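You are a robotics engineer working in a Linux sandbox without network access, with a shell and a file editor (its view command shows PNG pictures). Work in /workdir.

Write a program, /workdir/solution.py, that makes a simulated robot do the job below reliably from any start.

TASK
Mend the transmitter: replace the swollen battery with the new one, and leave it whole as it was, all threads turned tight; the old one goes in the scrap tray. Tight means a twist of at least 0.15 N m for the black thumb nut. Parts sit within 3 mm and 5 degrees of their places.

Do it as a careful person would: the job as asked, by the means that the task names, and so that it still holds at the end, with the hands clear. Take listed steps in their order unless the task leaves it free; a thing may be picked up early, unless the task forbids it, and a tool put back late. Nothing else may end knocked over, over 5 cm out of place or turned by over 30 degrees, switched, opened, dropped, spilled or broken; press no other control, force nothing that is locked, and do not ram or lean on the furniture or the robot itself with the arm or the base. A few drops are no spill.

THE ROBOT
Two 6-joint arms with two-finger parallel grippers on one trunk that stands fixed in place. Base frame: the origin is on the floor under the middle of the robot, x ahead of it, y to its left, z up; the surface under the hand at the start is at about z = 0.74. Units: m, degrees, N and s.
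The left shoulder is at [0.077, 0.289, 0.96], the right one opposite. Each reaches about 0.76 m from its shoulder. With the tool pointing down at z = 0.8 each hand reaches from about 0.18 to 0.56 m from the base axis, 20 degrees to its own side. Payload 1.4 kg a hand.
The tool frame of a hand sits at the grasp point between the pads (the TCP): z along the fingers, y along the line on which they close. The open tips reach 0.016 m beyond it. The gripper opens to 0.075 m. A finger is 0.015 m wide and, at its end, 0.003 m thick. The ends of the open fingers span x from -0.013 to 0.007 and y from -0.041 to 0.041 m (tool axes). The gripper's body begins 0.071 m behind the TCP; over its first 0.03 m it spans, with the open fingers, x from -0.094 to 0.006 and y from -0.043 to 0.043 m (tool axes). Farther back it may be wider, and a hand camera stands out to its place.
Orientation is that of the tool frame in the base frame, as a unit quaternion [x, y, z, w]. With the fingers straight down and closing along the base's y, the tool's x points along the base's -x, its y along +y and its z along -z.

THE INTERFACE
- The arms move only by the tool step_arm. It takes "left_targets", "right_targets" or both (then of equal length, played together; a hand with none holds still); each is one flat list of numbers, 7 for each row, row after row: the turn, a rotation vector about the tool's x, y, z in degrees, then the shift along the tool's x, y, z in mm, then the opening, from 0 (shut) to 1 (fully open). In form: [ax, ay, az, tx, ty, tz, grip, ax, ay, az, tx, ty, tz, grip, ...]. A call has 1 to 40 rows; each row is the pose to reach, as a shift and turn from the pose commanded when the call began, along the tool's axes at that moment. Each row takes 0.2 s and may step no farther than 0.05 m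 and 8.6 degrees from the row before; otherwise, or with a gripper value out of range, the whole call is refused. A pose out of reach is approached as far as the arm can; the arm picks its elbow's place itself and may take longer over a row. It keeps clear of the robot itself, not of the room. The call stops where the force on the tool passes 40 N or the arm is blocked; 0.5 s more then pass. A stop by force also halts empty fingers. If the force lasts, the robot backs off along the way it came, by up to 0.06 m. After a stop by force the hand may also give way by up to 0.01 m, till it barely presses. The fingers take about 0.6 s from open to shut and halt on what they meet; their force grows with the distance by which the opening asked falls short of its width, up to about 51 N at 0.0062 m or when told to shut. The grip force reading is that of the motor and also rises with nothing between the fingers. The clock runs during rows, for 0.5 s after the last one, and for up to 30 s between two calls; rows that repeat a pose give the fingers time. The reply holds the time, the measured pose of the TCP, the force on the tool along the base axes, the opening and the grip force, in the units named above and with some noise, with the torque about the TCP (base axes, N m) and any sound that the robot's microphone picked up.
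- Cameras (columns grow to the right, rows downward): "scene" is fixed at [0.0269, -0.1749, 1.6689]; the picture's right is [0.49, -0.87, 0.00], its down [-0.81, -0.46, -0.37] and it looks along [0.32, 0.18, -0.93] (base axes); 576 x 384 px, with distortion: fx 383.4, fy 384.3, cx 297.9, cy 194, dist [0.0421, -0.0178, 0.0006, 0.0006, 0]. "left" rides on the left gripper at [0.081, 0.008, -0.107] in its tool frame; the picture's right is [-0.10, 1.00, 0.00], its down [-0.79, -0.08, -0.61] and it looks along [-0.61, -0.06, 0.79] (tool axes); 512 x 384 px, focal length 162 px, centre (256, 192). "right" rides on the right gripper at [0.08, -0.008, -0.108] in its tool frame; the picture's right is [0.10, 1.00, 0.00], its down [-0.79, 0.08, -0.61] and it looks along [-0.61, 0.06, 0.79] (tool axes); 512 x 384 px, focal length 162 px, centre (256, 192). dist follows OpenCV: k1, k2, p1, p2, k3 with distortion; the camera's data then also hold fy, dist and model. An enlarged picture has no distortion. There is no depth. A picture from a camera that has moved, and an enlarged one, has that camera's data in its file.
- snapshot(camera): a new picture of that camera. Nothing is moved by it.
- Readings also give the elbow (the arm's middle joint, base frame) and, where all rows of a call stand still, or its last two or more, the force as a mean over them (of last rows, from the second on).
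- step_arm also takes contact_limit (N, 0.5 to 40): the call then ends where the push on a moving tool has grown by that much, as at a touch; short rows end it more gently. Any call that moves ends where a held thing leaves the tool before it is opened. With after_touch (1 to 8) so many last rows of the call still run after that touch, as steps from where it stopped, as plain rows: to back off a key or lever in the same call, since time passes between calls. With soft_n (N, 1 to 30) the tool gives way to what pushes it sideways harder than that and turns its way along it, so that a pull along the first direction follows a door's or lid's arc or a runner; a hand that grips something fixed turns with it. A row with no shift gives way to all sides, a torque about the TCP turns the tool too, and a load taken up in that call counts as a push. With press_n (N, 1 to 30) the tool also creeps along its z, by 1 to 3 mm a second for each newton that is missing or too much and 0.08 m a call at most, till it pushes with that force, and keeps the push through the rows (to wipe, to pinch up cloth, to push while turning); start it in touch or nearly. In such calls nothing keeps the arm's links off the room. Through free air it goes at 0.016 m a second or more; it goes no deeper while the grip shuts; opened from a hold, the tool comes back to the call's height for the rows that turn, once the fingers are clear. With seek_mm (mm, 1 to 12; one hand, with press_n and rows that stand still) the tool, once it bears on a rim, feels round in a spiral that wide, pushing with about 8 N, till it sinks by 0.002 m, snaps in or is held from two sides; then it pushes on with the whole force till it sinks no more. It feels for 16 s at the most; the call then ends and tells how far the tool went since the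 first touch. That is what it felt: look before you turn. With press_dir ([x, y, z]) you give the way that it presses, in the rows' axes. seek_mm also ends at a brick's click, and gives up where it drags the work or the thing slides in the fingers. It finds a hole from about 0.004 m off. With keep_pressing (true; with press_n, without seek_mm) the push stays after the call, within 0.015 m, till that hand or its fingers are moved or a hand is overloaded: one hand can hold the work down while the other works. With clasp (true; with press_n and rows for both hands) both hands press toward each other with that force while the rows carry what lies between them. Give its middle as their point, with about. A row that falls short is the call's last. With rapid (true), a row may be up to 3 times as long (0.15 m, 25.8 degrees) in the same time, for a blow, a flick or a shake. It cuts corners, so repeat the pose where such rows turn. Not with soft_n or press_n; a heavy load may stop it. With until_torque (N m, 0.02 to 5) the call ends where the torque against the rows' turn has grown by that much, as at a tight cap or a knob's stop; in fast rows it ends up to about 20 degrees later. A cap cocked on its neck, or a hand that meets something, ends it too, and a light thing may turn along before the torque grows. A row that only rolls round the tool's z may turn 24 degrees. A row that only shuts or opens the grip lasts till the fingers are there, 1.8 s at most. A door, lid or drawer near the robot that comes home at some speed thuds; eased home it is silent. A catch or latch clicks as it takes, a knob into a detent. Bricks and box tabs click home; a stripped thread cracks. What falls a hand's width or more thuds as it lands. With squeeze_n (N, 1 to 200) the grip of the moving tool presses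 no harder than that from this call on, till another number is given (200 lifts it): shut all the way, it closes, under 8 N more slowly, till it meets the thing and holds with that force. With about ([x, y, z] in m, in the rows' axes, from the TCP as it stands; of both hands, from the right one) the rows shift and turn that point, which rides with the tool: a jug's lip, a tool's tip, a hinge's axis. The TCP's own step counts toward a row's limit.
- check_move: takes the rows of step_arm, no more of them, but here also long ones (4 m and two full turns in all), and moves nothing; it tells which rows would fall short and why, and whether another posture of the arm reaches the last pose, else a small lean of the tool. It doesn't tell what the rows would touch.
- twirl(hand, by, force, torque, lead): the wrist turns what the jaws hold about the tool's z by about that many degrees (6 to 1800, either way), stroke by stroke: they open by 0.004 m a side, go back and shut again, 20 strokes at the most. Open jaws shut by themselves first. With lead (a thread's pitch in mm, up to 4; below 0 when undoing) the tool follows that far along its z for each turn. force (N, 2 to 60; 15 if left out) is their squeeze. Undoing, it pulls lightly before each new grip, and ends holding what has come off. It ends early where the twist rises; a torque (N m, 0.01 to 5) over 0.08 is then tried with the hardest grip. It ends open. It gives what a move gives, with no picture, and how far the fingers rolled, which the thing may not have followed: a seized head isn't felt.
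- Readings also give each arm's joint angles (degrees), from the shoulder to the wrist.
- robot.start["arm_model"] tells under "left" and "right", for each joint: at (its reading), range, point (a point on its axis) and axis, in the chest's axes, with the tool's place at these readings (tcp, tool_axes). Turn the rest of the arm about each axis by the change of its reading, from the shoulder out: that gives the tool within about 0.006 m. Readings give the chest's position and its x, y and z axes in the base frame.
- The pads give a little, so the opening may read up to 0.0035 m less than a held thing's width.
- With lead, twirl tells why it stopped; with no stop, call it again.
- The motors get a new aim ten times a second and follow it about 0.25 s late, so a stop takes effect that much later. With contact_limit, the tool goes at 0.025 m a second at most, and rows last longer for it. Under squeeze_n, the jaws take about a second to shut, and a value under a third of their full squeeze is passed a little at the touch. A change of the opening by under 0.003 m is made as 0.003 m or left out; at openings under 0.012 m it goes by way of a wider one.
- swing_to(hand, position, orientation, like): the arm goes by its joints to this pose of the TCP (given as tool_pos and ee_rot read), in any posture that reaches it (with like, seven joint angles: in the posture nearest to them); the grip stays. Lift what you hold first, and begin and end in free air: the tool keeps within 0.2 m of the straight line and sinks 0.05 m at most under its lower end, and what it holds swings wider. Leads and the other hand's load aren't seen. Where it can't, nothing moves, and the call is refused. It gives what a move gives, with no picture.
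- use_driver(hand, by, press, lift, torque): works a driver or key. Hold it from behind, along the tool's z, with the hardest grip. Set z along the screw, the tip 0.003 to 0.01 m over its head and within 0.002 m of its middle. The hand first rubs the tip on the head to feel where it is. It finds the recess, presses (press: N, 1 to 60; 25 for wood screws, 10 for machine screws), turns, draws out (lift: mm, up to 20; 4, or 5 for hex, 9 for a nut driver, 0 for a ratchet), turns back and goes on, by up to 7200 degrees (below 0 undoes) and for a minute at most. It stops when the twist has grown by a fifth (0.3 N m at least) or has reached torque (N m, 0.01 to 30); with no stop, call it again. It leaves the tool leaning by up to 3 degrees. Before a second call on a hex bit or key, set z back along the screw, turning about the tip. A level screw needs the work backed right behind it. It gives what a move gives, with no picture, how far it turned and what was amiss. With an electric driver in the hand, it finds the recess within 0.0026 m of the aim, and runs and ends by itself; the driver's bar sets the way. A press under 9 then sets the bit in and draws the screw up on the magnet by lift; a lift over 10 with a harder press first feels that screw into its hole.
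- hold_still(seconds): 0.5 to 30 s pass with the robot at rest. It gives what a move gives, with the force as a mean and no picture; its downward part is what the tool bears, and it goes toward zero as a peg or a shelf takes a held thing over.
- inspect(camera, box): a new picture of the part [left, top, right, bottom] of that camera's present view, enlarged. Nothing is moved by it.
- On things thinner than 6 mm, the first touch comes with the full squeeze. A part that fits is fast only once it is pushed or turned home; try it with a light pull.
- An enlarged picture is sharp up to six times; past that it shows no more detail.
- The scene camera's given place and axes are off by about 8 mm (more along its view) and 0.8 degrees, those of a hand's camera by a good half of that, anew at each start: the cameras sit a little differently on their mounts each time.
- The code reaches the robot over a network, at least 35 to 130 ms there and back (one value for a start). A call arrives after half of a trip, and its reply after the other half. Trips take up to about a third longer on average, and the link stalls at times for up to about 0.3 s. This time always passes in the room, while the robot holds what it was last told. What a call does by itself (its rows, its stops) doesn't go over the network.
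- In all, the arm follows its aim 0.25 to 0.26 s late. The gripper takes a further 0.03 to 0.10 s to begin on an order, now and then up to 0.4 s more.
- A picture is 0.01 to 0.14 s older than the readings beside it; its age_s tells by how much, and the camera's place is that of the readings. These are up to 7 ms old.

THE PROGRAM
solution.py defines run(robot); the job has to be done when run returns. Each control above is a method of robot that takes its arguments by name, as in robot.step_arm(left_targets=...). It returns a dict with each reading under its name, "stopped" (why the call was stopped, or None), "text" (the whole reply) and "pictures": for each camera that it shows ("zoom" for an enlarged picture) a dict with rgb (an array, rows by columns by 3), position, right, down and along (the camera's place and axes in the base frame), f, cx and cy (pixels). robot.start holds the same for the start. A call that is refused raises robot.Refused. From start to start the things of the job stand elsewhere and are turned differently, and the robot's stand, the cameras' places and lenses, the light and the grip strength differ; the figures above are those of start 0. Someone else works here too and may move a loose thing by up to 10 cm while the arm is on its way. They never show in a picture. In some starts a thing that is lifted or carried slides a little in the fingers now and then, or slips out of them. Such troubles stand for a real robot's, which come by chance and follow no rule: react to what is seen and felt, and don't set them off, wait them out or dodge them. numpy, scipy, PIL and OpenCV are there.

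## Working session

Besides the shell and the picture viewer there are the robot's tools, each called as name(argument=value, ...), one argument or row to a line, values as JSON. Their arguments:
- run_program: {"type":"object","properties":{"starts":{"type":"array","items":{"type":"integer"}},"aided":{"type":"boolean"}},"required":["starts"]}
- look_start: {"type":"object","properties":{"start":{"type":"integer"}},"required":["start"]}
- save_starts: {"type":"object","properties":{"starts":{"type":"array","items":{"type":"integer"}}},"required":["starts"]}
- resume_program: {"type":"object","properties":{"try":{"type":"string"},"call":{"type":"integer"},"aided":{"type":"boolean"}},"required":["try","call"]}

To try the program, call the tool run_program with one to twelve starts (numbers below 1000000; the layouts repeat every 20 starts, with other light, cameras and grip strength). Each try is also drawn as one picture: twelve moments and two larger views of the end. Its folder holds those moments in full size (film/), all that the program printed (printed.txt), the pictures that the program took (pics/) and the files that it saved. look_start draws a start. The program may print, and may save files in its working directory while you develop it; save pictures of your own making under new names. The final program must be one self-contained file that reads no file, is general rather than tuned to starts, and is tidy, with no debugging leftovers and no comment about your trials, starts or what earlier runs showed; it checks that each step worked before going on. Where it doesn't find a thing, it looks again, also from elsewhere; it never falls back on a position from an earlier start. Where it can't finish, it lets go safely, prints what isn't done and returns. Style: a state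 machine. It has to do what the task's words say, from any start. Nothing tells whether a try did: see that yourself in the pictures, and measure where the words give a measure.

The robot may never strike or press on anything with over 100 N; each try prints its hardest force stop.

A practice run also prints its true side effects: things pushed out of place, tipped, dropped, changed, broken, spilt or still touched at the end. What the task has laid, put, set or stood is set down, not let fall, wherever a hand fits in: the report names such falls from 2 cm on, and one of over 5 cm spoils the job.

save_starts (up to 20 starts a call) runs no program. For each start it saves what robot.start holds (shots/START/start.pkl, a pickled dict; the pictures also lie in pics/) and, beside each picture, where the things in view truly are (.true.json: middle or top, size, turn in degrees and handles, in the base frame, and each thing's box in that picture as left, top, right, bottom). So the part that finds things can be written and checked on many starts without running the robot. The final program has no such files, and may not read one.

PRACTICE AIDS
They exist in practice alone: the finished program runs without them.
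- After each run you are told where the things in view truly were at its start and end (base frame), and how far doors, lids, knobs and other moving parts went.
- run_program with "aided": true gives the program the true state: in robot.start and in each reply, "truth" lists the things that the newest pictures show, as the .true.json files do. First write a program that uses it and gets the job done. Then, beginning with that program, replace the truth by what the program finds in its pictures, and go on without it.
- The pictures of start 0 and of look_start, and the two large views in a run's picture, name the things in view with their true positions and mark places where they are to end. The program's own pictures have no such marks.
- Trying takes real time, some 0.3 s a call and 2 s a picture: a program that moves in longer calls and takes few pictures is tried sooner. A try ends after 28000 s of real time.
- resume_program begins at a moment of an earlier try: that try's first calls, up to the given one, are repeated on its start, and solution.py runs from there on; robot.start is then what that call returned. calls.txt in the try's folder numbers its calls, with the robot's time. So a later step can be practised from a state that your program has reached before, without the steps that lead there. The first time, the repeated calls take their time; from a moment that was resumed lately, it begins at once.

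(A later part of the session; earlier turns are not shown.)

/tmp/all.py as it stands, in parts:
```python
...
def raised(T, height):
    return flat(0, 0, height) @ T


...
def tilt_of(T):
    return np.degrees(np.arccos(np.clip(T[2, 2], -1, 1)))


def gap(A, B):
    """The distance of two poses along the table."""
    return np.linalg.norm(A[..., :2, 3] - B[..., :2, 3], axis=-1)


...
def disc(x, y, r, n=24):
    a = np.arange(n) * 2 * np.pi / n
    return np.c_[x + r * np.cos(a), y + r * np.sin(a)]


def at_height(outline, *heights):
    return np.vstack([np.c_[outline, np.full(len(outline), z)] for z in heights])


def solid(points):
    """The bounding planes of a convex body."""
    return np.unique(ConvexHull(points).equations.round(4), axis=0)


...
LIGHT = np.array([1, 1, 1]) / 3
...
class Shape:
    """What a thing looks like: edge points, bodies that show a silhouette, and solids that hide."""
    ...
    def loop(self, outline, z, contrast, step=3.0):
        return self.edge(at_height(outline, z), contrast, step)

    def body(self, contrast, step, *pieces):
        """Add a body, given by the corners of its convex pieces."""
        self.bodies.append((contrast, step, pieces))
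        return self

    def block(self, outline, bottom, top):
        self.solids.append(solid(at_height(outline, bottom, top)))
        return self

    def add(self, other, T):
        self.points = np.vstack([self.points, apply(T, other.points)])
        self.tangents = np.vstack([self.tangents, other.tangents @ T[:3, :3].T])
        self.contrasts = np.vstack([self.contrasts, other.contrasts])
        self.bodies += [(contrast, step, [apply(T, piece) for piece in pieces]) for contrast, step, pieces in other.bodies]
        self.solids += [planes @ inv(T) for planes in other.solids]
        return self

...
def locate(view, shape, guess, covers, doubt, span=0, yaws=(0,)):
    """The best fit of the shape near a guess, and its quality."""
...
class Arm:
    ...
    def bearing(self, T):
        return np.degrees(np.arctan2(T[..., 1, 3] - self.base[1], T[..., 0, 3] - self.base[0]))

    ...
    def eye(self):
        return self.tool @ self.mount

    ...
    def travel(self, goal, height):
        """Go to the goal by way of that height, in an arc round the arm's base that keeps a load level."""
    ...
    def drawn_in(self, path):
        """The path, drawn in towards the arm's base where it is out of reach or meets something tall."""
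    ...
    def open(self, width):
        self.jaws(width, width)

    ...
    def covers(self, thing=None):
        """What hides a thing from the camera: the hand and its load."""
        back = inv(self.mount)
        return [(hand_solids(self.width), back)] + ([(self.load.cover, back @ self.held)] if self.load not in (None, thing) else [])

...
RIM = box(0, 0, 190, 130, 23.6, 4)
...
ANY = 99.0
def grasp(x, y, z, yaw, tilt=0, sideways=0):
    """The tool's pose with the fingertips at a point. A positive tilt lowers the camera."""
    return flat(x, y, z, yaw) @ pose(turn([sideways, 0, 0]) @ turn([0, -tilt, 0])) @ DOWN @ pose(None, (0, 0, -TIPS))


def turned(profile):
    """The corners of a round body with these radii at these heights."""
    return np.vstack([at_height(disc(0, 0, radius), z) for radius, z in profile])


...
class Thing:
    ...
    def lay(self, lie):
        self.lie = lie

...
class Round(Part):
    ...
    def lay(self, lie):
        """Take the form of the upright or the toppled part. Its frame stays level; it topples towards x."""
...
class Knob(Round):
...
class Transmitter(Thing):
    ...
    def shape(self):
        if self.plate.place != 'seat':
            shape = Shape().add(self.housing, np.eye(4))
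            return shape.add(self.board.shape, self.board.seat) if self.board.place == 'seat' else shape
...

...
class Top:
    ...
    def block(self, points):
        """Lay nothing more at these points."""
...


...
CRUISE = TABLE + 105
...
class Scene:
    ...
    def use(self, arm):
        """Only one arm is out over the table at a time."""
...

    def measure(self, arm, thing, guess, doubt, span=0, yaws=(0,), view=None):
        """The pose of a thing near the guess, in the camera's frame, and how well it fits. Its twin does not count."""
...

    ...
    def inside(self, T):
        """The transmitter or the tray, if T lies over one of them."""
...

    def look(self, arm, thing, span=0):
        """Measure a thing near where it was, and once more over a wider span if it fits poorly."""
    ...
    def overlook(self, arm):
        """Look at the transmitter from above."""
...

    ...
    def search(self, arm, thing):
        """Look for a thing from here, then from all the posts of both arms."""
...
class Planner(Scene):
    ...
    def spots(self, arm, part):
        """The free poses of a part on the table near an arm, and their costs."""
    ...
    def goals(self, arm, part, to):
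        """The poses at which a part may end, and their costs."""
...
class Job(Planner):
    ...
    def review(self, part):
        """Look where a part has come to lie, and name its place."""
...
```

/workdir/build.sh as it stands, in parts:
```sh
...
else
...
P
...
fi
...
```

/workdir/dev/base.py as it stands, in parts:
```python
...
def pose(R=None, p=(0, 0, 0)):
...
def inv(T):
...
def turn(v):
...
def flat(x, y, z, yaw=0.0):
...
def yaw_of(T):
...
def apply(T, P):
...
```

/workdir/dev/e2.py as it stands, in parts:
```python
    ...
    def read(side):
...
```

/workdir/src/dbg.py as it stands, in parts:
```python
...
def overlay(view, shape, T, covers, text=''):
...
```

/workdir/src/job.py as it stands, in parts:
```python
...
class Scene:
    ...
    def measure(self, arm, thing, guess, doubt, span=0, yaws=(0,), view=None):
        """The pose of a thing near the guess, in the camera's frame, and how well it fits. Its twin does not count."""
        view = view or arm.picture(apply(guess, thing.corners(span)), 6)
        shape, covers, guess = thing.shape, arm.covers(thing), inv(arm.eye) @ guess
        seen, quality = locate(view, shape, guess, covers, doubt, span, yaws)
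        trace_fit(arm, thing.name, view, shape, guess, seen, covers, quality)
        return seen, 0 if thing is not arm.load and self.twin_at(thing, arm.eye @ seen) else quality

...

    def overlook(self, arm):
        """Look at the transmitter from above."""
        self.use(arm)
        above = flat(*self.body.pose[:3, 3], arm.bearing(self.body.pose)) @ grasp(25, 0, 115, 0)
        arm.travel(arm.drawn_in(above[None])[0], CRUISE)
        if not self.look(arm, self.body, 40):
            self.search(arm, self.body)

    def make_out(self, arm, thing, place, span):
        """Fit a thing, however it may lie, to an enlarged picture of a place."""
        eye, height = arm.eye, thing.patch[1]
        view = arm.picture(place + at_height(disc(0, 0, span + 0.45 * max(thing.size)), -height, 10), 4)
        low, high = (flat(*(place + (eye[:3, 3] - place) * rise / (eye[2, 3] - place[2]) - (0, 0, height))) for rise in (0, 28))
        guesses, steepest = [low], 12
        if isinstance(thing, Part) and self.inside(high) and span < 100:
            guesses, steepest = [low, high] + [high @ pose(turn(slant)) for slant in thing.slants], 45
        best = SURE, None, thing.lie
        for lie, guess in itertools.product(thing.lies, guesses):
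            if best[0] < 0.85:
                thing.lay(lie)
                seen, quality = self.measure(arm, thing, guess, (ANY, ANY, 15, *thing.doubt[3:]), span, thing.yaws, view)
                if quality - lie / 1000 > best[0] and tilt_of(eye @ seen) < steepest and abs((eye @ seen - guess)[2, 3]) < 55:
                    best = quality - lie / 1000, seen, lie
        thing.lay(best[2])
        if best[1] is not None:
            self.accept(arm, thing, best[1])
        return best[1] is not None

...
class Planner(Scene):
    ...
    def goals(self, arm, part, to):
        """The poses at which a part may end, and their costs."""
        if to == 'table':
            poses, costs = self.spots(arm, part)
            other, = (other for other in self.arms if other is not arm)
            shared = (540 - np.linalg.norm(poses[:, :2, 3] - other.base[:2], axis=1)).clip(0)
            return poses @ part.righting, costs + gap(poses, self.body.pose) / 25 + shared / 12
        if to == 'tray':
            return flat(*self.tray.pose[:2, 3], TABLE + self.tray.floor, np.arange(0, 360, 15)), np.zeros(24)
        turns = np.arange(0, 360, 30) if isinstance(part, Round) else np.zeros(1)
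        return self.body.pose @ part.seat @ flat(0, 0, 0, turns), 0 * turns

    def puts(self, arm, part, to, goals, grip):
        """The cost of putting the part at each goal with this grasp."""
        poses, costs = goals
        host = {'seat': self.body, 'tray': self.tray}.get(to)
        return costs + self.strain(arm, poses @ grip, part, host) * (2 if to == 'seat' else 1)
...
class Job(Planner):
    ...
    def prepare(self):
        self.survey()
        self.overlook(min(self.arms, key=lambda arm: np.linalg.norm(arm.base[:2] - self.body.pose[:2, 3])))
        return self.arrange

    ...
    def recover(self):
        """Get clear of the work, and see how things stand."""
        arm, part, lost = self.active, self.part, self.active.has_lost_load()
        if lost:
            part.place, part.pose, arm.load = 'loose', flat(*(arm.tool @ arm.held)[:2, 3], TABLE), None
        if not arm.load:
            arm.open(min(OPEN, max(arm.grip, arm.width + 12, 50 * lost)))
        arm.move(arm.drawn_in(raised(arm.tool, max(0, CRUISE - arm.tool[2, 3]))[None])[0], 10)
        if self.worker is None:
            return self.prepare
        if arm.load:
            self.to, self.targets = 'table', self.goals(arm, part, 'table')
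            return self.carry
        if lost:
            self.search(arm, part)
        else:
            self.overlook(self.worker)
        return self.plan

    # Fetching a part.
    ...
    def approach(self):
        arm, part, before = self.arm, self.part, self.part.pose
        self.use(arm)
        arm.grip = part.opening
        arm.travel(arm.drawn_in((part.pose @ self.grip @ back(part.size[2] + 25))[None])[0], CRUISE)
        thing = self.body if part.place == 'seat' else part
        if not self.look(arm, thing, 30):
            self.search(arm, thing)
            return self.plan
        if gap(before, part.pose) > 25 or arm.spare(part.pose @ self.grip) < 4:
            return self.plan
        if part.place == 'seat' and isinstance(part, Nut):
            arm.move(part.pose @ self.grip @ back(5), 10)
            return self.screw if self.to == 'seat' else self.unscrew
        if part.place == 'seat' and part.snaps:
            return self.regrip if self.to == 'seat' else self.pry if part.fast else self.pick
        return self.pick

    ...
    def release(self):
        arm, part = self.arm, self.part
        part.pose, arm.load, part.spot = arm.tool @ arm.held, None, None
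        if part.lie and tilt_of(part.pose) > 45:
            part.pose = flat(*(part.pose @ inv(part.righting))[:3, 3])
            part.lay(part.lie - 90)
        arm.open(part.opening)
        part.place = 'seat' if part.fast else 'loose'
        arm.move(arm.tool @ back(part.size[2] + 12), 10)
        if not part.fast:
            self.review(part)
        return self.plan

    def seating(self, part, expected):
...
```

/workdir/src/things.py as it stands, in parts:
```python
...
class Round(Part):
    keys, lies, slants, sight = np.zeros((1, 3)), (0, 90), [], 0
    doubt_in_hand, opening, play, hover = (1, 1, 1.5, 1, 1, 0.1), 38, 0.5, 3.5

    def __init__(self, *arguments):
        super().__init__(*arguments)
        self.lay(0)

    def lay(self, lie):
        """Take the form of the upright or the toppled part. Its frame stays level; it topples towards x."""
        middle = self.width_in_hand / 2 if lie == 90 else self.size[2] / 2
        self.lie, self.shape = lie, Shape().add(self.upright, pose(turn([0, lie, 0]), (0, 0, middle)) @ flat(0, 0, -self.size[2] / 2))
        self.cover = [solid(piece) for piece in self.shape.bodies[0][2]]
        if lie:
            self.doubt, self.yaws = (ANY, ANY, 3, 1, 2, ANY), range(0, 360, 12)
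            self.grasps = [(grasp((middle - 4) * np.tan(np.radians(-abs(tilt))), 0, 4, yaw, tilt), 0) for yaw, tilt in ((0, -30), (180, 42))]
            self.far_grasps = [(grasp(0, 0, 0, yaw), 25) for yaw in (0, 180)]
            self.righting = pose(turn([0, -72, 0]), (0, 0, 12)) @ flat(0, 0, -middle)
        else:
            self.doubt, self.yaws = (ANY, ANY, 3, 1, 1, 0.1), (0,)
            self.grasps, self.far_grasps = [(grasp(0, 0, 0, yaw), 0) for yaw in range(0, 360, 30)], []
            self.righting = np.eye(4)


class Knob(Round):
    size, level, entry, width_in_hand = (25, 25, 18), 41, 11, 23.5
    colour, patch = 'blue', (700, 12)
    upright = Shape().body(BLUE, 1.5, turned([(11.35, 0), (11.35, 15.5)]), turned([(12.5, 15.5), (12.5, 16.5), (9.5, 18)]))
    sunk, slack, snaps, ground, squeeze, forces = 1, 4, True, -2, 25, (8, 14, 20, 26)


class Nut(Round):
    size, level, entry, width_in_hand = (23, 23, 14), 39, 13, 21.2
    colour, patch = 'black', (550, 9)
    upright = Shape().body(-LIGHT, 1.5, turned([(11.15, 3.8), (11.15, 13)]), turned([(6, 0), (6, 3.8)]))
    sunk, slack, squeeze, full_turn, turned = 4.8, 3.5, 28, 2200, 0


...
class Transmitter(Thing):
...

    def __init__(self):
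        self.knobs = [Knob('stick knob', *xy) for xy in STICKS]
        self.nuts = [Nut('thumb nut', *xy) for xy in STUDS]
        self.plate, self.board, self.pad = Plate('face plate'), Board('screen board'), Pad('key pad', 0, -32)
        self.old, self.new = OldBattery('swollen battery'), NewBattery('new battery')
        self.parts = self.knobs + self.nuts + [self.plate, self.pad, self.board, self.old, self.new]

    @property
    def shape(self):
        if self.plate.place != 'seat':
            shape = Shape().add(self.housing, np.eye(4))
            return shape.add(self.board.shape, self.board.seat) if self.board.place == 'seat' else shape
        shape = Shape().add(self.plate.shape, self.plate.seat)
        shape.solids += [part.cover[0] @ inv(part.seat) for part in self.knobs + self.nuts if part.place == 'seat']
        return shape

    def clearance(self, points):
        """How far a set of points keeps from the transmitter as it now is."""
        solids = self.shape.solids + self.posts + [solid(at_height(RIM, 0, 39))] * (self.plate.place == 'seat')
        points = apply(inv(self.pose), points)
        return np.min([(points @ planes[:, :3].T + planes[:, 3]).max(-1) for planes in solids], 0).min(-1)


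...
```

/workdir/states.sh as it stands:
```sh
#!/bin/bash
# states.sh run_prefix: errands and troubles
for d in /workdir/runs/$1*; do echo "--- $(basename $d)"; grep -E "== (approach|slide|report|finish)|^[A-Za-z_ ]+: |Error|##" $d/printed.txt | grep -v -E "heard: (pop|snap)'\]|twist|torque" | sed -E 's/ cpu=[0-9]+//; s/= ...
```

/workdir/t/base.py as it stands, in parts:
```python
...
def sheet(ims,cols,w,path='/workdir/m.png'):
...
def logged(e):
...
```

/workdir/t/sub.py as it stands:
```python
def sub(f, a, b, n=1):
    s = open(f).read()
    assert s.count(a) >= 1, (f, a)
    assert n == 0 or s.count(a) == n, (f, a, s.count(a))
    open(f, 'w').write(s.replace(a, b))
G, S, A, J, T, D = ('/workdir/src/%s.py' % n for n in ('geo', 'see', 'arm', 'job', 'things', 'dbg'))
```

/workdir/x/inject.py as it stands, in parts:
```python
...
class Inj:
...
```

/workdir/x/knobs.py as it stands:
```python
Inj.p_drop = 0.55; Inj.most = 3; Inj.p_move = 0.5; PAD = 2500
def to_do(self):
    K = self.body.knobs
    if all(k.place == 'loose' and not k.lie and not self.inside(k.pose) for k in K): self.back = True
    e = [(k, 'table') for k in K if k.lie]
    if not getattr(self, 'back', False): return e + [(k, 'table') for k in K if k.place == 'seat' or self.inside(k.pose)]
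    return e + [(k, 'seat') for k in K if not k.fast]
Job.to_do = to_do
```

```bash
cd /workdir && cp -r src bak/src_028 && cat > /tmp/e.py <<'EOF'
exec(open('/workdir/t/sub.py').read())
sub(T, '''        middle = self.width_in_hand / 2 if lie == 90 else self.size[2] / 2
        self.lie, self.shape = lie, Shape().add(self.upright, pose(turn([0, lie, 0]), (0, 0, middle)) @ flat(0, 0, -self.size[2] / 2))
        self.cover = [solid(piece) for piece in self.shape.bodies[0][2]]
        if lie:
            self.doubt, self.yaws = (ANY, ANY, 3, 1, 2, ANY), range(0, 360, 12)
            self.grasps = [(grasp((middle - 4) * np.tan(np.radians(-abs(tilt))), 0, 4, yaw, tilt), 0) for yaw, tilt in ((0, -30), (180, 42))]
            self.far_grasps = [(grasp(0, 0, 0, yaw), 25) for yaw in (0, 180)]
            self.righting = pose(turn([0, -72, 0]), (0, 0, 12)) @ flat(0, 0, -middle)
        else:
            self.doubt, self.yaws = (ANY, ANY, 3, 1, 1, 0.1), (0,)
            self.grasps, self.far_grasps = [(grasp(0, 0, 0, yaw), 0) for yaw in range(0, 360, 30)], []
            self.righting = np.eye(4)
''', '''        T = pose(turn([0, lie, 0])) @ flat(0, 0, -self.size[2] / 2)
        middle = -apply(T, np.vstack(self.upright.bodies[0][2]))[:, 2].min()
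        self.lie, self.shape = lie, Shape().add(self.upright, raised(T, middle))
        self.cover = [solid(piece) for piece in self.shape.bodies[0][2]]
        self.doubt, self.yaws = ((ANY, ANY, 3, 1, 2, ANY), range(0, 360, 12)) if lie % 180 else ((ANY, ANY, 3, 1, 1, 0.1), (0,))
        from_above = [grasp(0, 0, 0, yaw) for yaw in range(0, 360, 180 if lie % 180 else 30)]
        if lie:
            self.grasps = [(grasp((4 - middle) * np.tan(np.radians(abs(tilt))), 0, 4, yaw, tilt), 0) for yaw, tilt in ((0, -30), (180, 42))]
            self.far_grasps = [(grip, 25) for grip in from_above]
            self.righting = pose(turn([0, -72, 0]), (0, 0, 17)) @ flat(0, 0, -middle)
        else:
            self.grasps, self.far_grasps, self.righting = [(grip, 0) for grip in from_above], [], np.eye(4)
''')
sub(T, "    keys, lies, slants, sight = np.zeros((1, 3)), (0, 90), [], 0\n", "    keys, slants, sight = np.zeros((1, 3)), [], 0\n")
sub(T, "    colour, patch = 'blue', (700, 12)\n", "    colour, patch, lies = 'blue', (700, 12), (0, 83, 180)\n")
sub(T, "    colour, patch = 'black', (550, 9)\n", "    colour, patch, lies = 'black', (550, 9), (0, 90)\n")
sub(T, "turned([(12.5, 15.5), (12.5, 16.5), (9.5, 18)]))\n", "turned([(12.5, 15.5), (12.5, 16.5), (9.5, 18)]))\n    upright.loop(disc(0, 0, 3)[::-1], 0, -LIGHT).block(disc(0, 0, 10), 0.3, 15)\n")
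sub(T, '''    def clearance(self, points):
        """How far a set of points keeps from the transmitter as it now is."""
        solids = self.shape.solids + self.posts + [solid(at_height(RIM, 0, 39))] * (self.plate.place == 'seat')
        points = apply(inv(self.pose), points)
        return np.min([(points @ planes[:, :3].T + planes[:, 3]).max(-1) for planes in solids], 0).min(-1)
''', '''    @property
    def solids(self):
        return self.shape.solids + self.posts + [solid(at_height(RIM, 0, 39))] * (self.plate.place == 'seat')

    def clearance(self, points):
        """How far a set of points keeps from the transmitter as it now is."""
        points = apply(inv(self.pose), points)
        return np.min([(points @ planes[:, :3].T + planes[:, 3]).max(-1) for planes in self.solids], 0).min(-1)
''')
sub(J, '''        shape, covers, guess = thing.shape, arm.covers(thing), inv(arm.eye) @ guess
        seen, quality''', '''        shape, covers = thing.shape, arm.covers(thing)
        if isinstance(thing, Round) and thing.place == 'loose' and span < 40 and not self.inside(guess):
            covers.append((self.body.solids, inv(arm.eye) @ self.body.pose))
        guess = inv(arm.eye) @ guess
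        seen, quality''')
sub(J, '''    def overlook(self, arm):
        """Look at the transmitter from above."""
        self.use(arm)
        above = flat(*self.body.pose[:3, 3], arm.bearing(self.body.pose)) @ grasp(25, 0, 115, 0)
        arm.travel(arm.drawn_in(above[None])[0], CRUISE)
        if not self.look(arm, self.body, 40):
            self.search(arm, self.body)
''', '''    def overlook(self, thing, arm=None):
        """Look at a thing from above, with that arm or the nearer one."""
        arm = arm or min(self.arms, key=lambda arm: np.linalg.norm(arm.base[:2] - thing.pose[:2, 3]))
        self.use(arm)
        above = flat(*thing.pose[:3, 3], arm.bearing(thing.pose)) @ grasp(25, 0, 115, 0)
        arm.travel(arm.drawn_in(above[None])[0], CRUISE)
        if thing is not self.body or not self.look(arm, thing, 40):
            self.search(arm, thing)
''')
sub(J, '''            if best[0] < 0.85:
                thing.lay(lie)
                seen, quality = self.measure(arm, thing, guess, (ANY, ANY, 15, *thing.doubt[3:]), span, thing.yaws, view)
                if quality - lie / 1000 > best[0] and tilt_of(eye @ seen) < steepest and abs((eye @ seen - guess)[2, 3]) < 55:
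                    best = quality - lie / 1000, seen, lie
''', '''            if best[0] > 0.88:
                break
            thing.lay(lie)
            for yaws in np.array_split(thing.yaws, 2 if lie % 180 else 1):    # on its side it looks much the same both ways
                seen, quality = self.measure(arm, thing, guess, (ANY, ANY, 15, *thing.doubt[3:]), span, yaws, view)
                quality -= 0.06 * (lie > 0)
                if quality > best[0] and tilt_of(eye @ seen) < steepest and abs((eye @ seen - guess)[2, 3]) < 55:
                    best = quality, seen, lie
''')
sub(J, "        self.overlook(min(self.arms, key=lambda arm: np.linalg.norm(arm.base[:2] - self.body.pose[:2, 3])))\n", "        self.overlook(self.body)\n")
sub(J, '''            self.to, self.targets = 'table', self.goals(arm, part, 'table')
            return self.carry
        if lost:
            self.search(arm, part)
        else:
            self.overlook(self.worker)
        return self.plan
''', '''            poses, costs = self.spots(arm, part)
            self.to, self.targets = 'table', (poses, costs + gap(poses, arm.tool) / 25)
            return self.carry
        if not lost:
            self.overlook(self.body, self.worker)
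        return self.find if part is not None and part.place == 'loose' else self.plan

    def find(self):
        """Find the part anew, and see from above how it lies."""
        self.search(self.active, self.part)
        self.overlook(self.part)
        return self.plan
''')
sub(J, '''        if not self.look(arm, thing, 30):
            self.search(arm, thing)
            return self.plan
''', '''        if not self.look(arm, thing, 30):
            self.failed.append(part.pose @ self.grip)
            self.search(arm, thing)
            return self.plan
''')
sub(J, '''        if part.lie and tilt_of(part.pose) > 45:
            part.pose = flat(*(part.pose @ inv(part.righting))[:3, 3])
            part.lay(part.lie - 90)
''', '')
sub(J, '''        if not part.fast:
            self.review(part)
        return self.plan
''', '''        if part.lie:
            return self.find
        if not part.fast:
            self.review(part)
        return self.plan
''')
EOF
python3 /tmp/e.py && cat > t/t22.py <<'EOF'
from base import *
import pickle
cases=[('028_start1',46),('028_start1',66),('028_start3',103),('028_start6',84),('028_start8',75),('028_start8',448),('028_start8',473),('028_start14',52),('028_start13',71)]
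ims=[]
for run,call in cases:
    L=[e for e in pickle.load(open(f'/workdir/runs/{run}/log.pkl','rb')) if e['call']==call]
    e=L[0]; v=logged(e); eye=e['tool']@e['mount']
    guesses=[]
    for x in L:
        if not any(np.allclose(x['guess'],g) for g in guesses): guesses.append(x['guess'])
    k=Knob('k'); res=[]
    for lie in k.lies:
        k.lay(lie)
        for g in guesses:
            for yaws in np.array_split(k.yaws,2 if lie%180 else 1):
                T,q=locate(v,k.shape,g,e['covers'],(ANY,ANY,15,*k.doubt[3:]),16,yaws)
                res.append((q,lie,T))
    print(run,call,' | '.join(f'{lie} {q:.2f} z{(eye@T)[2,3]:.0f} y{yaw_of(eye@T):.0f}' for q,lie,T in res))
    q,lie,T=max(res,key=lambda r:r[0]-0.06*(r[1]>0)); k.lay(lie)
    ims.append(overlay(v,k.shape,T,e['covers'],f'{run} {call} lie{lie} {q:.2f}'))
sheet(ims,3,490)
EOF
cd t && python3 t22.py
```

```text
028_start1 46 0 0.71 z740 y0 | 83 0.39 z739 y155 | 83 0.39 z741 y-153 | 180 1.00 z739 y0
028_start1 66 0 0.45 z724 y3 | 83 0.62 z723 y59 | 83 0.87 z742 y-116 | 180 0.34 z719 y-0
028_start3 103 0 0.81 z760 y-0 | 0 0.81 z759 y-0 | 83 0.44 z758 y80 | 83 0.35 z757 y-20 | 83 0.53 z763 y92 | 83 0.39 z784 y179 | 180 0.54 z755 y3 | 180 0.99 z779 y-0
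028_start6 84 0 0.51 z740 y-3 | 0 0.45 z749 y0 | 83 0.63 z756 y145 | 83 0.68 z756 y-40 | 83 0.83 z778 y146 | 83 0.69 z756 y-40 | 180 0.37 z756 y0 | 180 0.30 z762 y3
028_start8 75 0 0.50 z735 y3 | 0 0.41 z758 y3 | 83 0.67 z761 y82 | 83 0.69 z762 y-105 | 83 0.72 z769 y82 | 83 0.83 z771 y-105 | 180 0.43 z747 y0 | 180 0.41 z748 y-0
028_start8 448 0 0.64 z760 y-0 | 0 0.60 z780 y-3 | 83 0.47 z764 y13 | 83 0.50 z740 y-10 | 83 0.52 z783 y14 | 83 0.47 z788 y-11 | 180 0.98 z778 y0 | 180 0.98 z780 y-0
028_start8 473 0 0.53 z760 y0 | 0 0.57 z779 y0 | 83 0.58 z771 y85 | 83 0.46 z768 y-95 | 83 0.62 z774 y87 | 83 0.53 z771 y-95 | 180 1.00 z778 y-3 | 180 1.00 z778 y0
028_start14 52 0 0.98 z741 y0 | 83 0.45 z745 y178 | 83 0.51 z717 y-88 | 180 0.41 z738 y-0
028_start13 71 0 0.99 z741 y-0 | 83 0.50 z745 y92 | 83 0.38 z735 y-118 | 180 0.44 z738 y3
```

View /workdir/m.png

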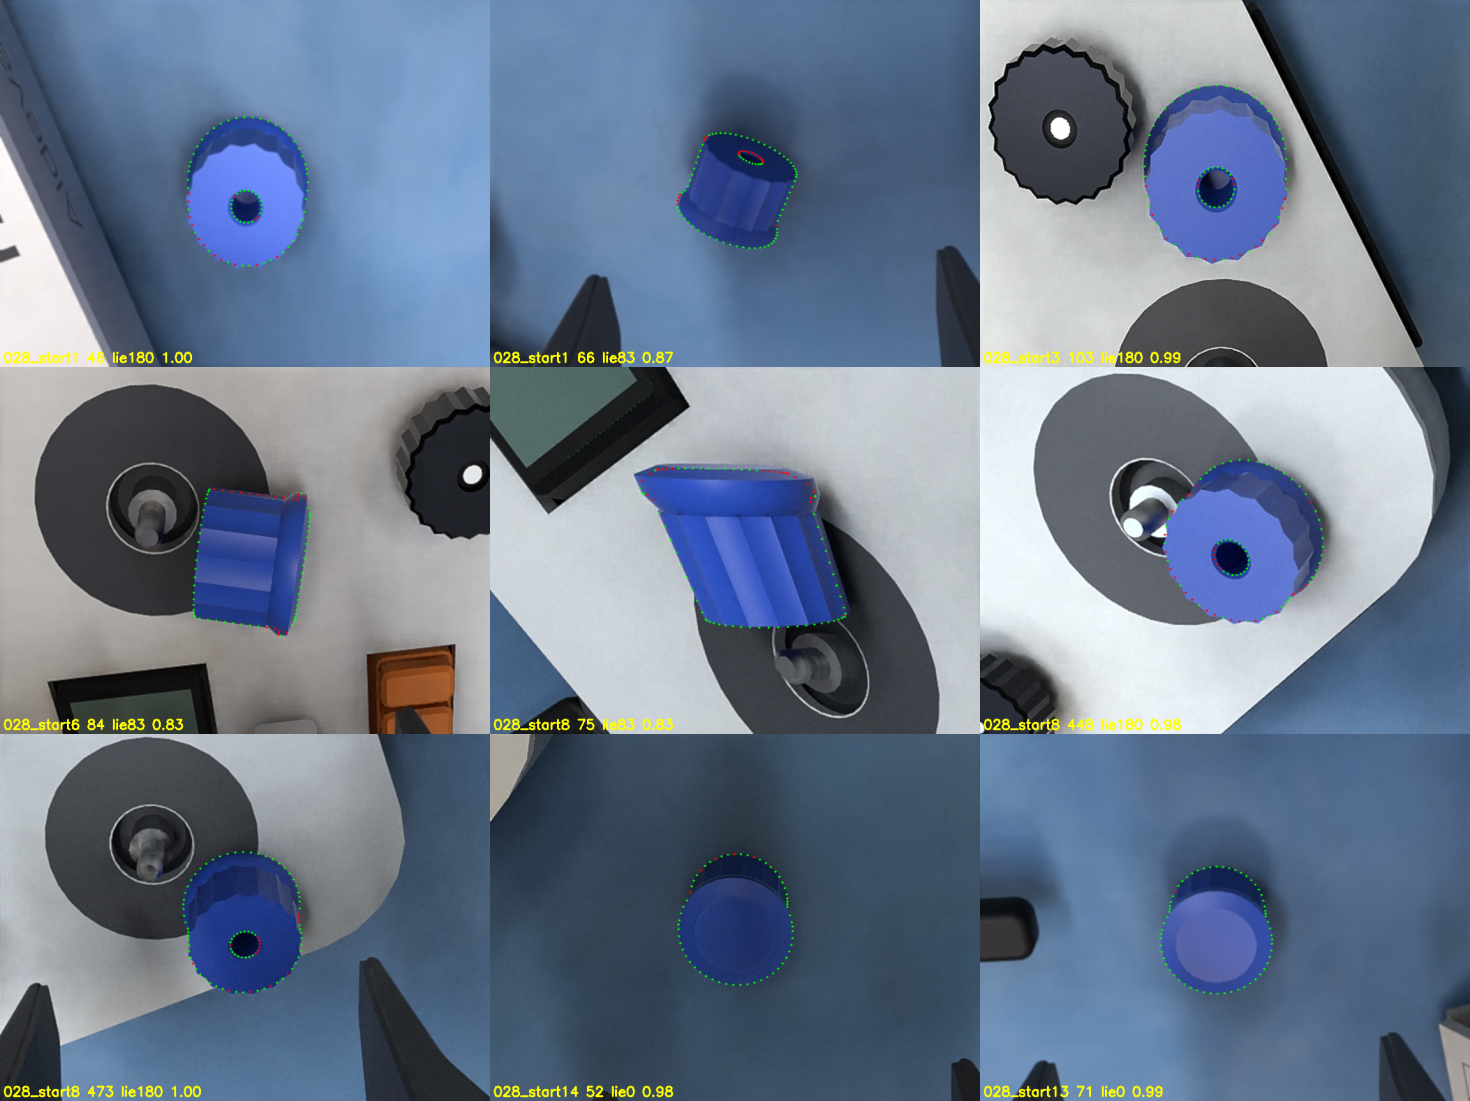

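```bash
cd /workdir && ./build.sh x/inject.py x/knobs.py
```

```text
(no output)
```

run_program(
  starts=[0,1,3,6,8,14],
  aided=true,
)

```text
start 0: the program ran to its end; ended at 247 s after 229 calls; force stops 0; side effects: none; picture: runs/029_start0/film.png
truly, at the start (base frame, m): transmitter housing middle [0.392, 0.073, 0.766], turned -52.0 degrees; screen board middle [0.362, 0.05, 0.774], turned -52.0 degrees; orange key pad middle [0.337, 0.03, 0.776], turned -52.0 degrees; white face plate middle [0.362, 0.05, 0.785], turned -52.0 degrees; new battery middle [0.463, -0.201, 0.749], turned 60.0 degrees; black thumb nut middle [0.293, 0.074, 0.786], turned -52.0 degrees; black thumb nut middle [0.369, -0.024, 0.786], turned -52.0 degrees; blue stick knob middle [0.339, 0.105, 0.79], turned -52.0 degrees; blue stick knob middle [0.411, 0.014, 0.79], turned -52.0 degrees; scrap top [0.285, -0.22, 0.744], turned -90.0 degrees; scrap tray middle [0.285, -0.22, 0.754], turned -90.0 degrees; leaflet middle [0.682, 0.009, 0.873], turned -95.0 degrees
truly, at the end (base frame, m): transmitter housing middle [0.391, 0.074, 0.766], turned -52.0 degrees; screen board middle [0.362, 0.05, 0.774], turned -52.0 degrees; orange key pad middle [0.337, 0.031, 0.776], turned -52.0 degrees; white face plate middle [0.362, 0.05, 0.785], turned -52.0 degrees; new battery middle [0.463, -0.201, 0.749], turned 60.0 degrees; black thumb nut middle [0.292, 0.074, 0.786], turned -52.0 degrees; black thumb nut middle [0.369, -0.023, 0.786], turned -52.0 degrees; blue stick knob middle [0.339, 0.106, 0.79], turned -39.0 degrees; blue stick knob middle [0.411, 0.015, 0.79], turned 38.0 degrees; scrap top [0.285, -0.22, 0.744], turned -90.0 degrees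; scrap tray middle [0.285, -0.22, 0.754], turned -90.0 degrees

start 1: the program ran to its end; ended at 273 s after 262 calls; force stops 0; side effects: none; picture: runs/029_start1/film.png
truly, at the start (base frame, m): transmitter housing middle [0.367, 0.253, 0.766], turned -129.0 degrees; screen board middle [0.338, 0.276, 0.774], turned -129.0 degrees; orange key pad middle [0.313, 0.296, 0.776], turned -129.0 degrees; white face plate middle [0.338, 0.276, 0.785], turned -129.0 degrees; new battery middle [0.474, -0.048, 0.749], turned 171.0 degrees; black thumb nut middle [0.346, 0.35, 0.786], turned -129.0 degrees; black thumb nut middle [0.268, 0.253, 0.786], turned -129.0 degrees; blue stick knob middle [0.387, 0.311, 0.79], turned -129.0 degrees; blue stick knob middle [0.314, 0.221, 0.79], turned -129.0 degrees; scrap top [0.335, -0.22, 0.744], turned -90.0 degrees; scrap tray middle [0.335, -0.22, 0.754], turned -90.0 degrees
truly, at the end (base frame, m): transmitter housing middle [0.367, 0.252, 0.766], turned -129.0 degrees; screen board middle [0.338, 0.276, 0.774], turned -129.0 degrees; orange key pad middle [0.313, 0.296, 0.776], turned -129.0 degrees; white face plate middle [0.338, 0.276, 0.785], turned -129.0 degrees; new battery middle [0.474, -0.048, 0.749], turned 171.0 degrees; black thumb nut middle [0.346, 0.349, 0.786], turned -129.0 degrees; black thumb nut middle [0.268, 0.253, 0.786], turned -129.0 degrees; blue stick knob middle [0.387, 0.311, 0.79], turned -15.0 degrees; blue stick knob middle [0.314, 0.221, 0.79], turned -108.0 degrees; scrap top [0.335, -0.22, 0.744], turned -90.0 degrees; scrap tray middle [0.335, -0.22, 0.754], turned -90.0 degrees

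start 3: the program ran to its end; ended at 241 s after 260 calls; force stops 0; side effects: none; picture: runs/029_start3/film.png
truly, at the start (base frame, m): transmitter housing middle [0.325, 0.171, 0.766], turned -134.0 degrees; screen board middle [0.298, 0.197, 0.774], turned -134.0 degrees; orange key pad middle [0.275, 0.219, 0.776], turned -134.0 degrees; white face plate middle [0.298, 0.197, 0.785], turned -134.0 degrees; new battery middle [0.597, -0.078, 0.749], turned -121.0 degrees; black thumb nut middle [0.313, 0.27, 0.786], turned -134.0 degrees; black thumb nut middle [0.226, 0.181, 0.786], turned -134.0 degrees; blue stick knob middle [0.35, 0.228, 0.79], turned -134.0 degrees; blue stick knob middle [0.269, 0.144, 0.79], turned -134.0 degrees; scrap top [0.285, -0.17, 0.744], turned -90.0 degrees; scrap tray middle [0.285, -0.17, 0.754], turned -90.0 degrees; leaflet middle [0.63, 0.213, 0.873], turned -85.0 degrees
truly, at the end (base frame, m): transmitter housing middle [0.322, 0.173, 0.766], turned -135.0 degrees; screen board middle [0.295, 0.2, 0.774], turned -135.0 degrees; orange key pad middle [0.273, 0.223, 0.776], turned -135.0 degrees; white face plate middle [0.295, 0.2, 0.785], turned -135.0 degrees; new battery middle [0.597, -0.078, 0.749], turned -121.0 degrees; black thumb nut middle [0.311, 0.272, 0.786], turned -135.0 degrees; black thumb nut middle [0.223, 0.185, 0.786], turned -135.0 degrees; blue stick knob middle [0.348, 0.229, 0.79], turned -141.0 degrees; blue stick knob middle [0.266, 0.148, 0.79], turned -151.0 degrees; scrap top [0.285, -0.17, 0.744], turned -90.0 degrees; scrap tray middle [0.285, -0.17, 0.754], turned -90.0 degrees; leaflet middle [0.63, 0.213, 0.873], turned -85.0 degrees

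start 6: the program ran to its end; ended at 276 s after 255 calls; force stops 0; side effects: none; picture: runs/029_start6/film.png
truly, at the start (base frame, m): transmitter housing middle [0.53, 0.115, 0.766], turned -121.0 degrees; screen board middle [0.498, 0.134, 0.774], turned -121.0 degrees; orange key pad middle [0.471, 0.15, 0.776], turned -121.0 degrees; white face plate middle [0.498, 0.134, 0.785], turned -121.0 degrees; new battery middle [0.557, -0.089, 0.749], turned -59.0 degrees; black thumb nut middle [0.495, 0.208, 0.786], turned -121.0 degrees; black thumb nut middle [0.432, 0.101, 0.786], turned -121.0 degrees; blue stick knob middle [0.542, 0.176, 0.79], turned -121.0 degrees; blue stick knob middle [0.482, 0.076, 0.79], turned -121.0 degrees; scrap top [0.435, -0.22, 0.744], turned -90.0 degrees; scrap tray middle [0.435, -0.22, 0.754], turned -90.0 degrees
truly, at the end (base frame, m): transmitter housing middle [0.523, 0.115, 0.766], turned -121.0 degrees; screen board middle [0.491, 0.135, 0.774], turned -121.0 degrees; orange key pad middle [0.464, 0.151, 0.776], turned -121.0 degrees; white face plate middle [0.491, 0.135, 0.785], turned -121.0 degrees; new battery middle [0.557, -0.089, 0.749], turned -59.0 degrees; black thumb nut middle [0.489, 0.209, 0.786], turned -121.0 degrees; black thumb nut middle [0.425, 0.102, 0.786], turned -121.0 degrees; blue stick knob middle [0.535, 0.176, 0.79], turned -121.0 degrees; blue stick knob middle [0.475, 0.077, 0.79], turned -32.0 degrees; scrap top [0.435, -0.22, 0.744], turned -90.0 degrees; scrap tray middle [0.435, -0.22, 0.754], turned -90.0 degrees

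start 8: the program ran to its end; ended at 267 s after 287 calls; force stops 0; side effects: none; picture: runs/029_start8/film.png
truly, at the start (base frame, m): transmitter housing middle [0.453, 0.177, 0.766], turned -84.0 degrees; screen board middle [0.416, 0.173, 0.774], turned -84.0 degrees; orange key pad middle [0.384, 0.17, 0.776], turned -84.0 degrees; white face plate middle [0.416, 0.173, 0.785], turned -84.0 degrees; new battery middle [0.454, -0.202, 0.749], turned 85.0 degrees; black thumb nut middle [0.37, 0.23, 0.786], turned -84.0 degrees; black thumb nut middle [0.383, 0.107, 0.786], turned -84.0 degrees; blue stick knob middle [0.426, 0.232, 0.79], turned -84.0 degrees; blue stick knob middle [0.438, 0.117, 0.79], turned -84.0 degrees; scrap top [0.37, -0.061, 0.744], turned -73.0 degrees; scrap tray middle [0.37, -0.061, 0.754], turned -73.0 degrees; leaflet middle [0.721, 0.185, 0.873], turned -94.0 degrees
truly, at the end (base frame, m): transmitter housing middle [0.453, 0.177, 0.766], turned -84.0 degrees; screen board middle [0.416, 0.173, 0.774], turned -84.0 degrees; orange key pad middle [0.384, 0.17, 0.776], turned -84.0 degrees; white face plate middle [0.416, 0.173, 0.785], turned -84.0 degrees; new battery middle [0.454, -0.202, 0.749], turned 85.0 degrees; black thumb nut middle [0.37, 0.23, 0.786], turned -83.0 degrees; black thumb nut middle [0.383, 0.107, 0.786], turned -84.0 degrees; blue stick knob middle [0.426, 0.232, 0.79], turned -1.0 degrees; blue stick knob middle [0.438, 0.117, 0.79], turned -4.0 degrees; scrap top [0.37, -0.061, 0.744], turned -73.0 degrees; scrap tray middle [0.37, -0.061, 0.754], turned -73.0 degrees

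start 14: the program ran to its end; ended at 370 s after 325 calls; force stops 0; side effects: none; picture: runs/029_start14/film.png
truly, at the start (base frame, m): transmitter housing middle [0.512, 0.282, 0.766], turned -137.0 degrees; screen board middle [0.486, 0.31, 0.774], turned -137.0 degrees; orange key pad middle [0.465, 0.333, 0.776], turned -137.0 degrees; white face plate middle [0.486, 0.31, 0.785], turned -137.0 degrees; new battery middle [0.651, 0.025, 0.749], turned 104.0 degrees; black thumb nut middle [0.504, 0.381, 0.786], turned -137.0 degrees; black thumb nut middle [0.414, 0.296, 0.786], turned -137.0 degrees; blue stick knob middle [0.54, 0.338, 0.79], turned -137.0 degrees; blue stick knob middle [0.455, 0.258, 0.79], turned -137.0 degrees; scrap top [0.447, -0.002, 0.744], turned 110.0 degrees; scrap tray middle [0.447, -0.002, 0.754], turned 110.0 degrees
truly, at the end (base frame, m): transmitter housing middle [0.511, 0.283, 0.766], turned -136.0 degrees; screen board middle [0.485, 0.31, 0.774], turned -136.0 degrees; orange key pad middle [0.463, 0.333, 0.776], turned -136.0 degrees; white face plate middle [0.485, 0.31, 0.785], turned -136.0 degrees; new battery middle [0.651, 0.025, 0.749], turned 104.0 degrees; black thumb nut middle [0.502, 0.381, 0.786], turned -136.0 degrees; black thumb nut middle [0.412, 0.296, 0.786], turned -136.0 degrees; blue stick knob middle [0.538, 0.338, 0.79], turned 51.0 degrees; blue stick knob middle [0.454, 0.258, 0.79], turned -109.0 degrees; scrap top [0.447, -0.002, 0.744], turned 110.0 degrees
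```

```bash
cd /workdir; ./states.sh 029 100; for d in runs/029*; do echo $d; grep -A2 "INJECT drop" $d/printed.txt | grep -c xx; grep -E "truth blue.*tilt (8[0-9]|180)" $d/printed.txt | sed -E 's/ +/ /g' | awk '{print $8,$9,$10,$11}' | uniq | head -3; grep -c dipped $d/printed.txt; done 2>&1 | tr '\n' ' '
```

```text
--- 029_start0
 25 t=38 knob table; 48 t=64 knob table;
    66 ## step_arm ['heard: thud']

   carry: the knob has left the fingers
 75 t=101 knob seat;
   carry: the knob has left the fingers
 96 t=127 knob seat;
   carry: the knob has left the fingers
 121 t=156 knob seat; 169 t=194 knob seat;
    227 == finish t=241 knob seat

    229 == report t=247 knob seat

--- 029_start1
 26 t=39 knob table;
   carry: the knob has left the fingers
 51 t=70 knob table;
   carry: the knob has left the fingers
 75 t=98 knob table; 101 t=125 knob seat;
    117 ## step_arm ['heard: thud']

   carry: the knob has left the fingers
 126 t=150 knob seat; 136 t=173 knob seat; 188 t=218 knob seat; 191 t=222 knob seat;
    260 == finish t=268 knob seat

    262 == report t=273 knob seat

--- 029_start14
 26 t=46 knob table;
    47 ## step_arm ['heard: thud']

   carry: the knob has left the fingers
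 56 t=83 knob table;
   carry: the knob has left the fingers
 82 t=115 knob seat;
   carry: the knob has left the fingers
 104 t=146 knob table;
    118 ## step_arm ['stopped in row 4 (left hand): the held thing left the tool; the commanded pose is

   lift: the knob has left the fingers
 126 t=173 knob table; 159 t=213 knob table; 191 t=256 knob seat; 252 t=304 knob seat; 258 t=315 knob seat;
    323 == finish t=362 knob seat

    325 == report t=370 knob seat

--- 029_start3

    27 == slide t=38 None
 39 t=51 knob table;
    54 ## step_arm ['heard: thud']

   carry: the knob has left the fingers
 63 t=76 knob table;
   carry: the knob has left the fingers
 88 t=102 knob table;
   carry: the knob has left the fingers
 113 t=127 knob seat; 116 t=133 knob seat; 190 t=180 knob seat;
    246 == slide t=219 knob seat

    258 == finish t=235 knob seat

    260 == report t=241 knob seat

--- 029_start6

    28 == slide t=39 None
 41 t=58 knob table; 64 t=81 knob table;
   carry: the knob has left the fingers
 90 t=114 knob seat; 93 t=120 knob seat; 143 t=157 knob seat;
   pick: the fingers meet no ground beside the knob
 168 t=193 knob seat;
    239 == slide t=246 knob seat

    253 == finish t=267 knob seat

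    255 == report t=276 knob seat

--- 029_start8
 27 t=38 knob table;
   carry: the knob has left the fingers
 50 t=63 knob table; 80 t=100 knob table;
   carry: the knob has left the fingers
 103 t=126 knob seat;
   carry: the knob has left the fingers
 125 t=153 knob seat; 235 t=221 knob seat;
    285 == finish t=261 knob seat

    287 == report t=267 knob seat

runs/029_start0 0 2 runs/029_start1 0 2 runs/029_start14 0 yaw -101.0 tilt 83 2 runs/029_start3 0 2 runs/029_start6 0 2 runs/029_start8 0 yaw -102.0 tilt 86 3 
```

```bash
cd /workdir && cat > x/others.py <<'EOF'
Inj.p_drop = {'thumb nut': 0.15, 'face plate': 0.25, 'screen board': 0.3, 'swollen battery': 0.35, 'new battery': 0.35}; Inj.most = 2; Inj.p_move = 0.2; PAD = 2500
EOF
./build.sh x/inject.py x/others.py
```

```text
(no output)
```

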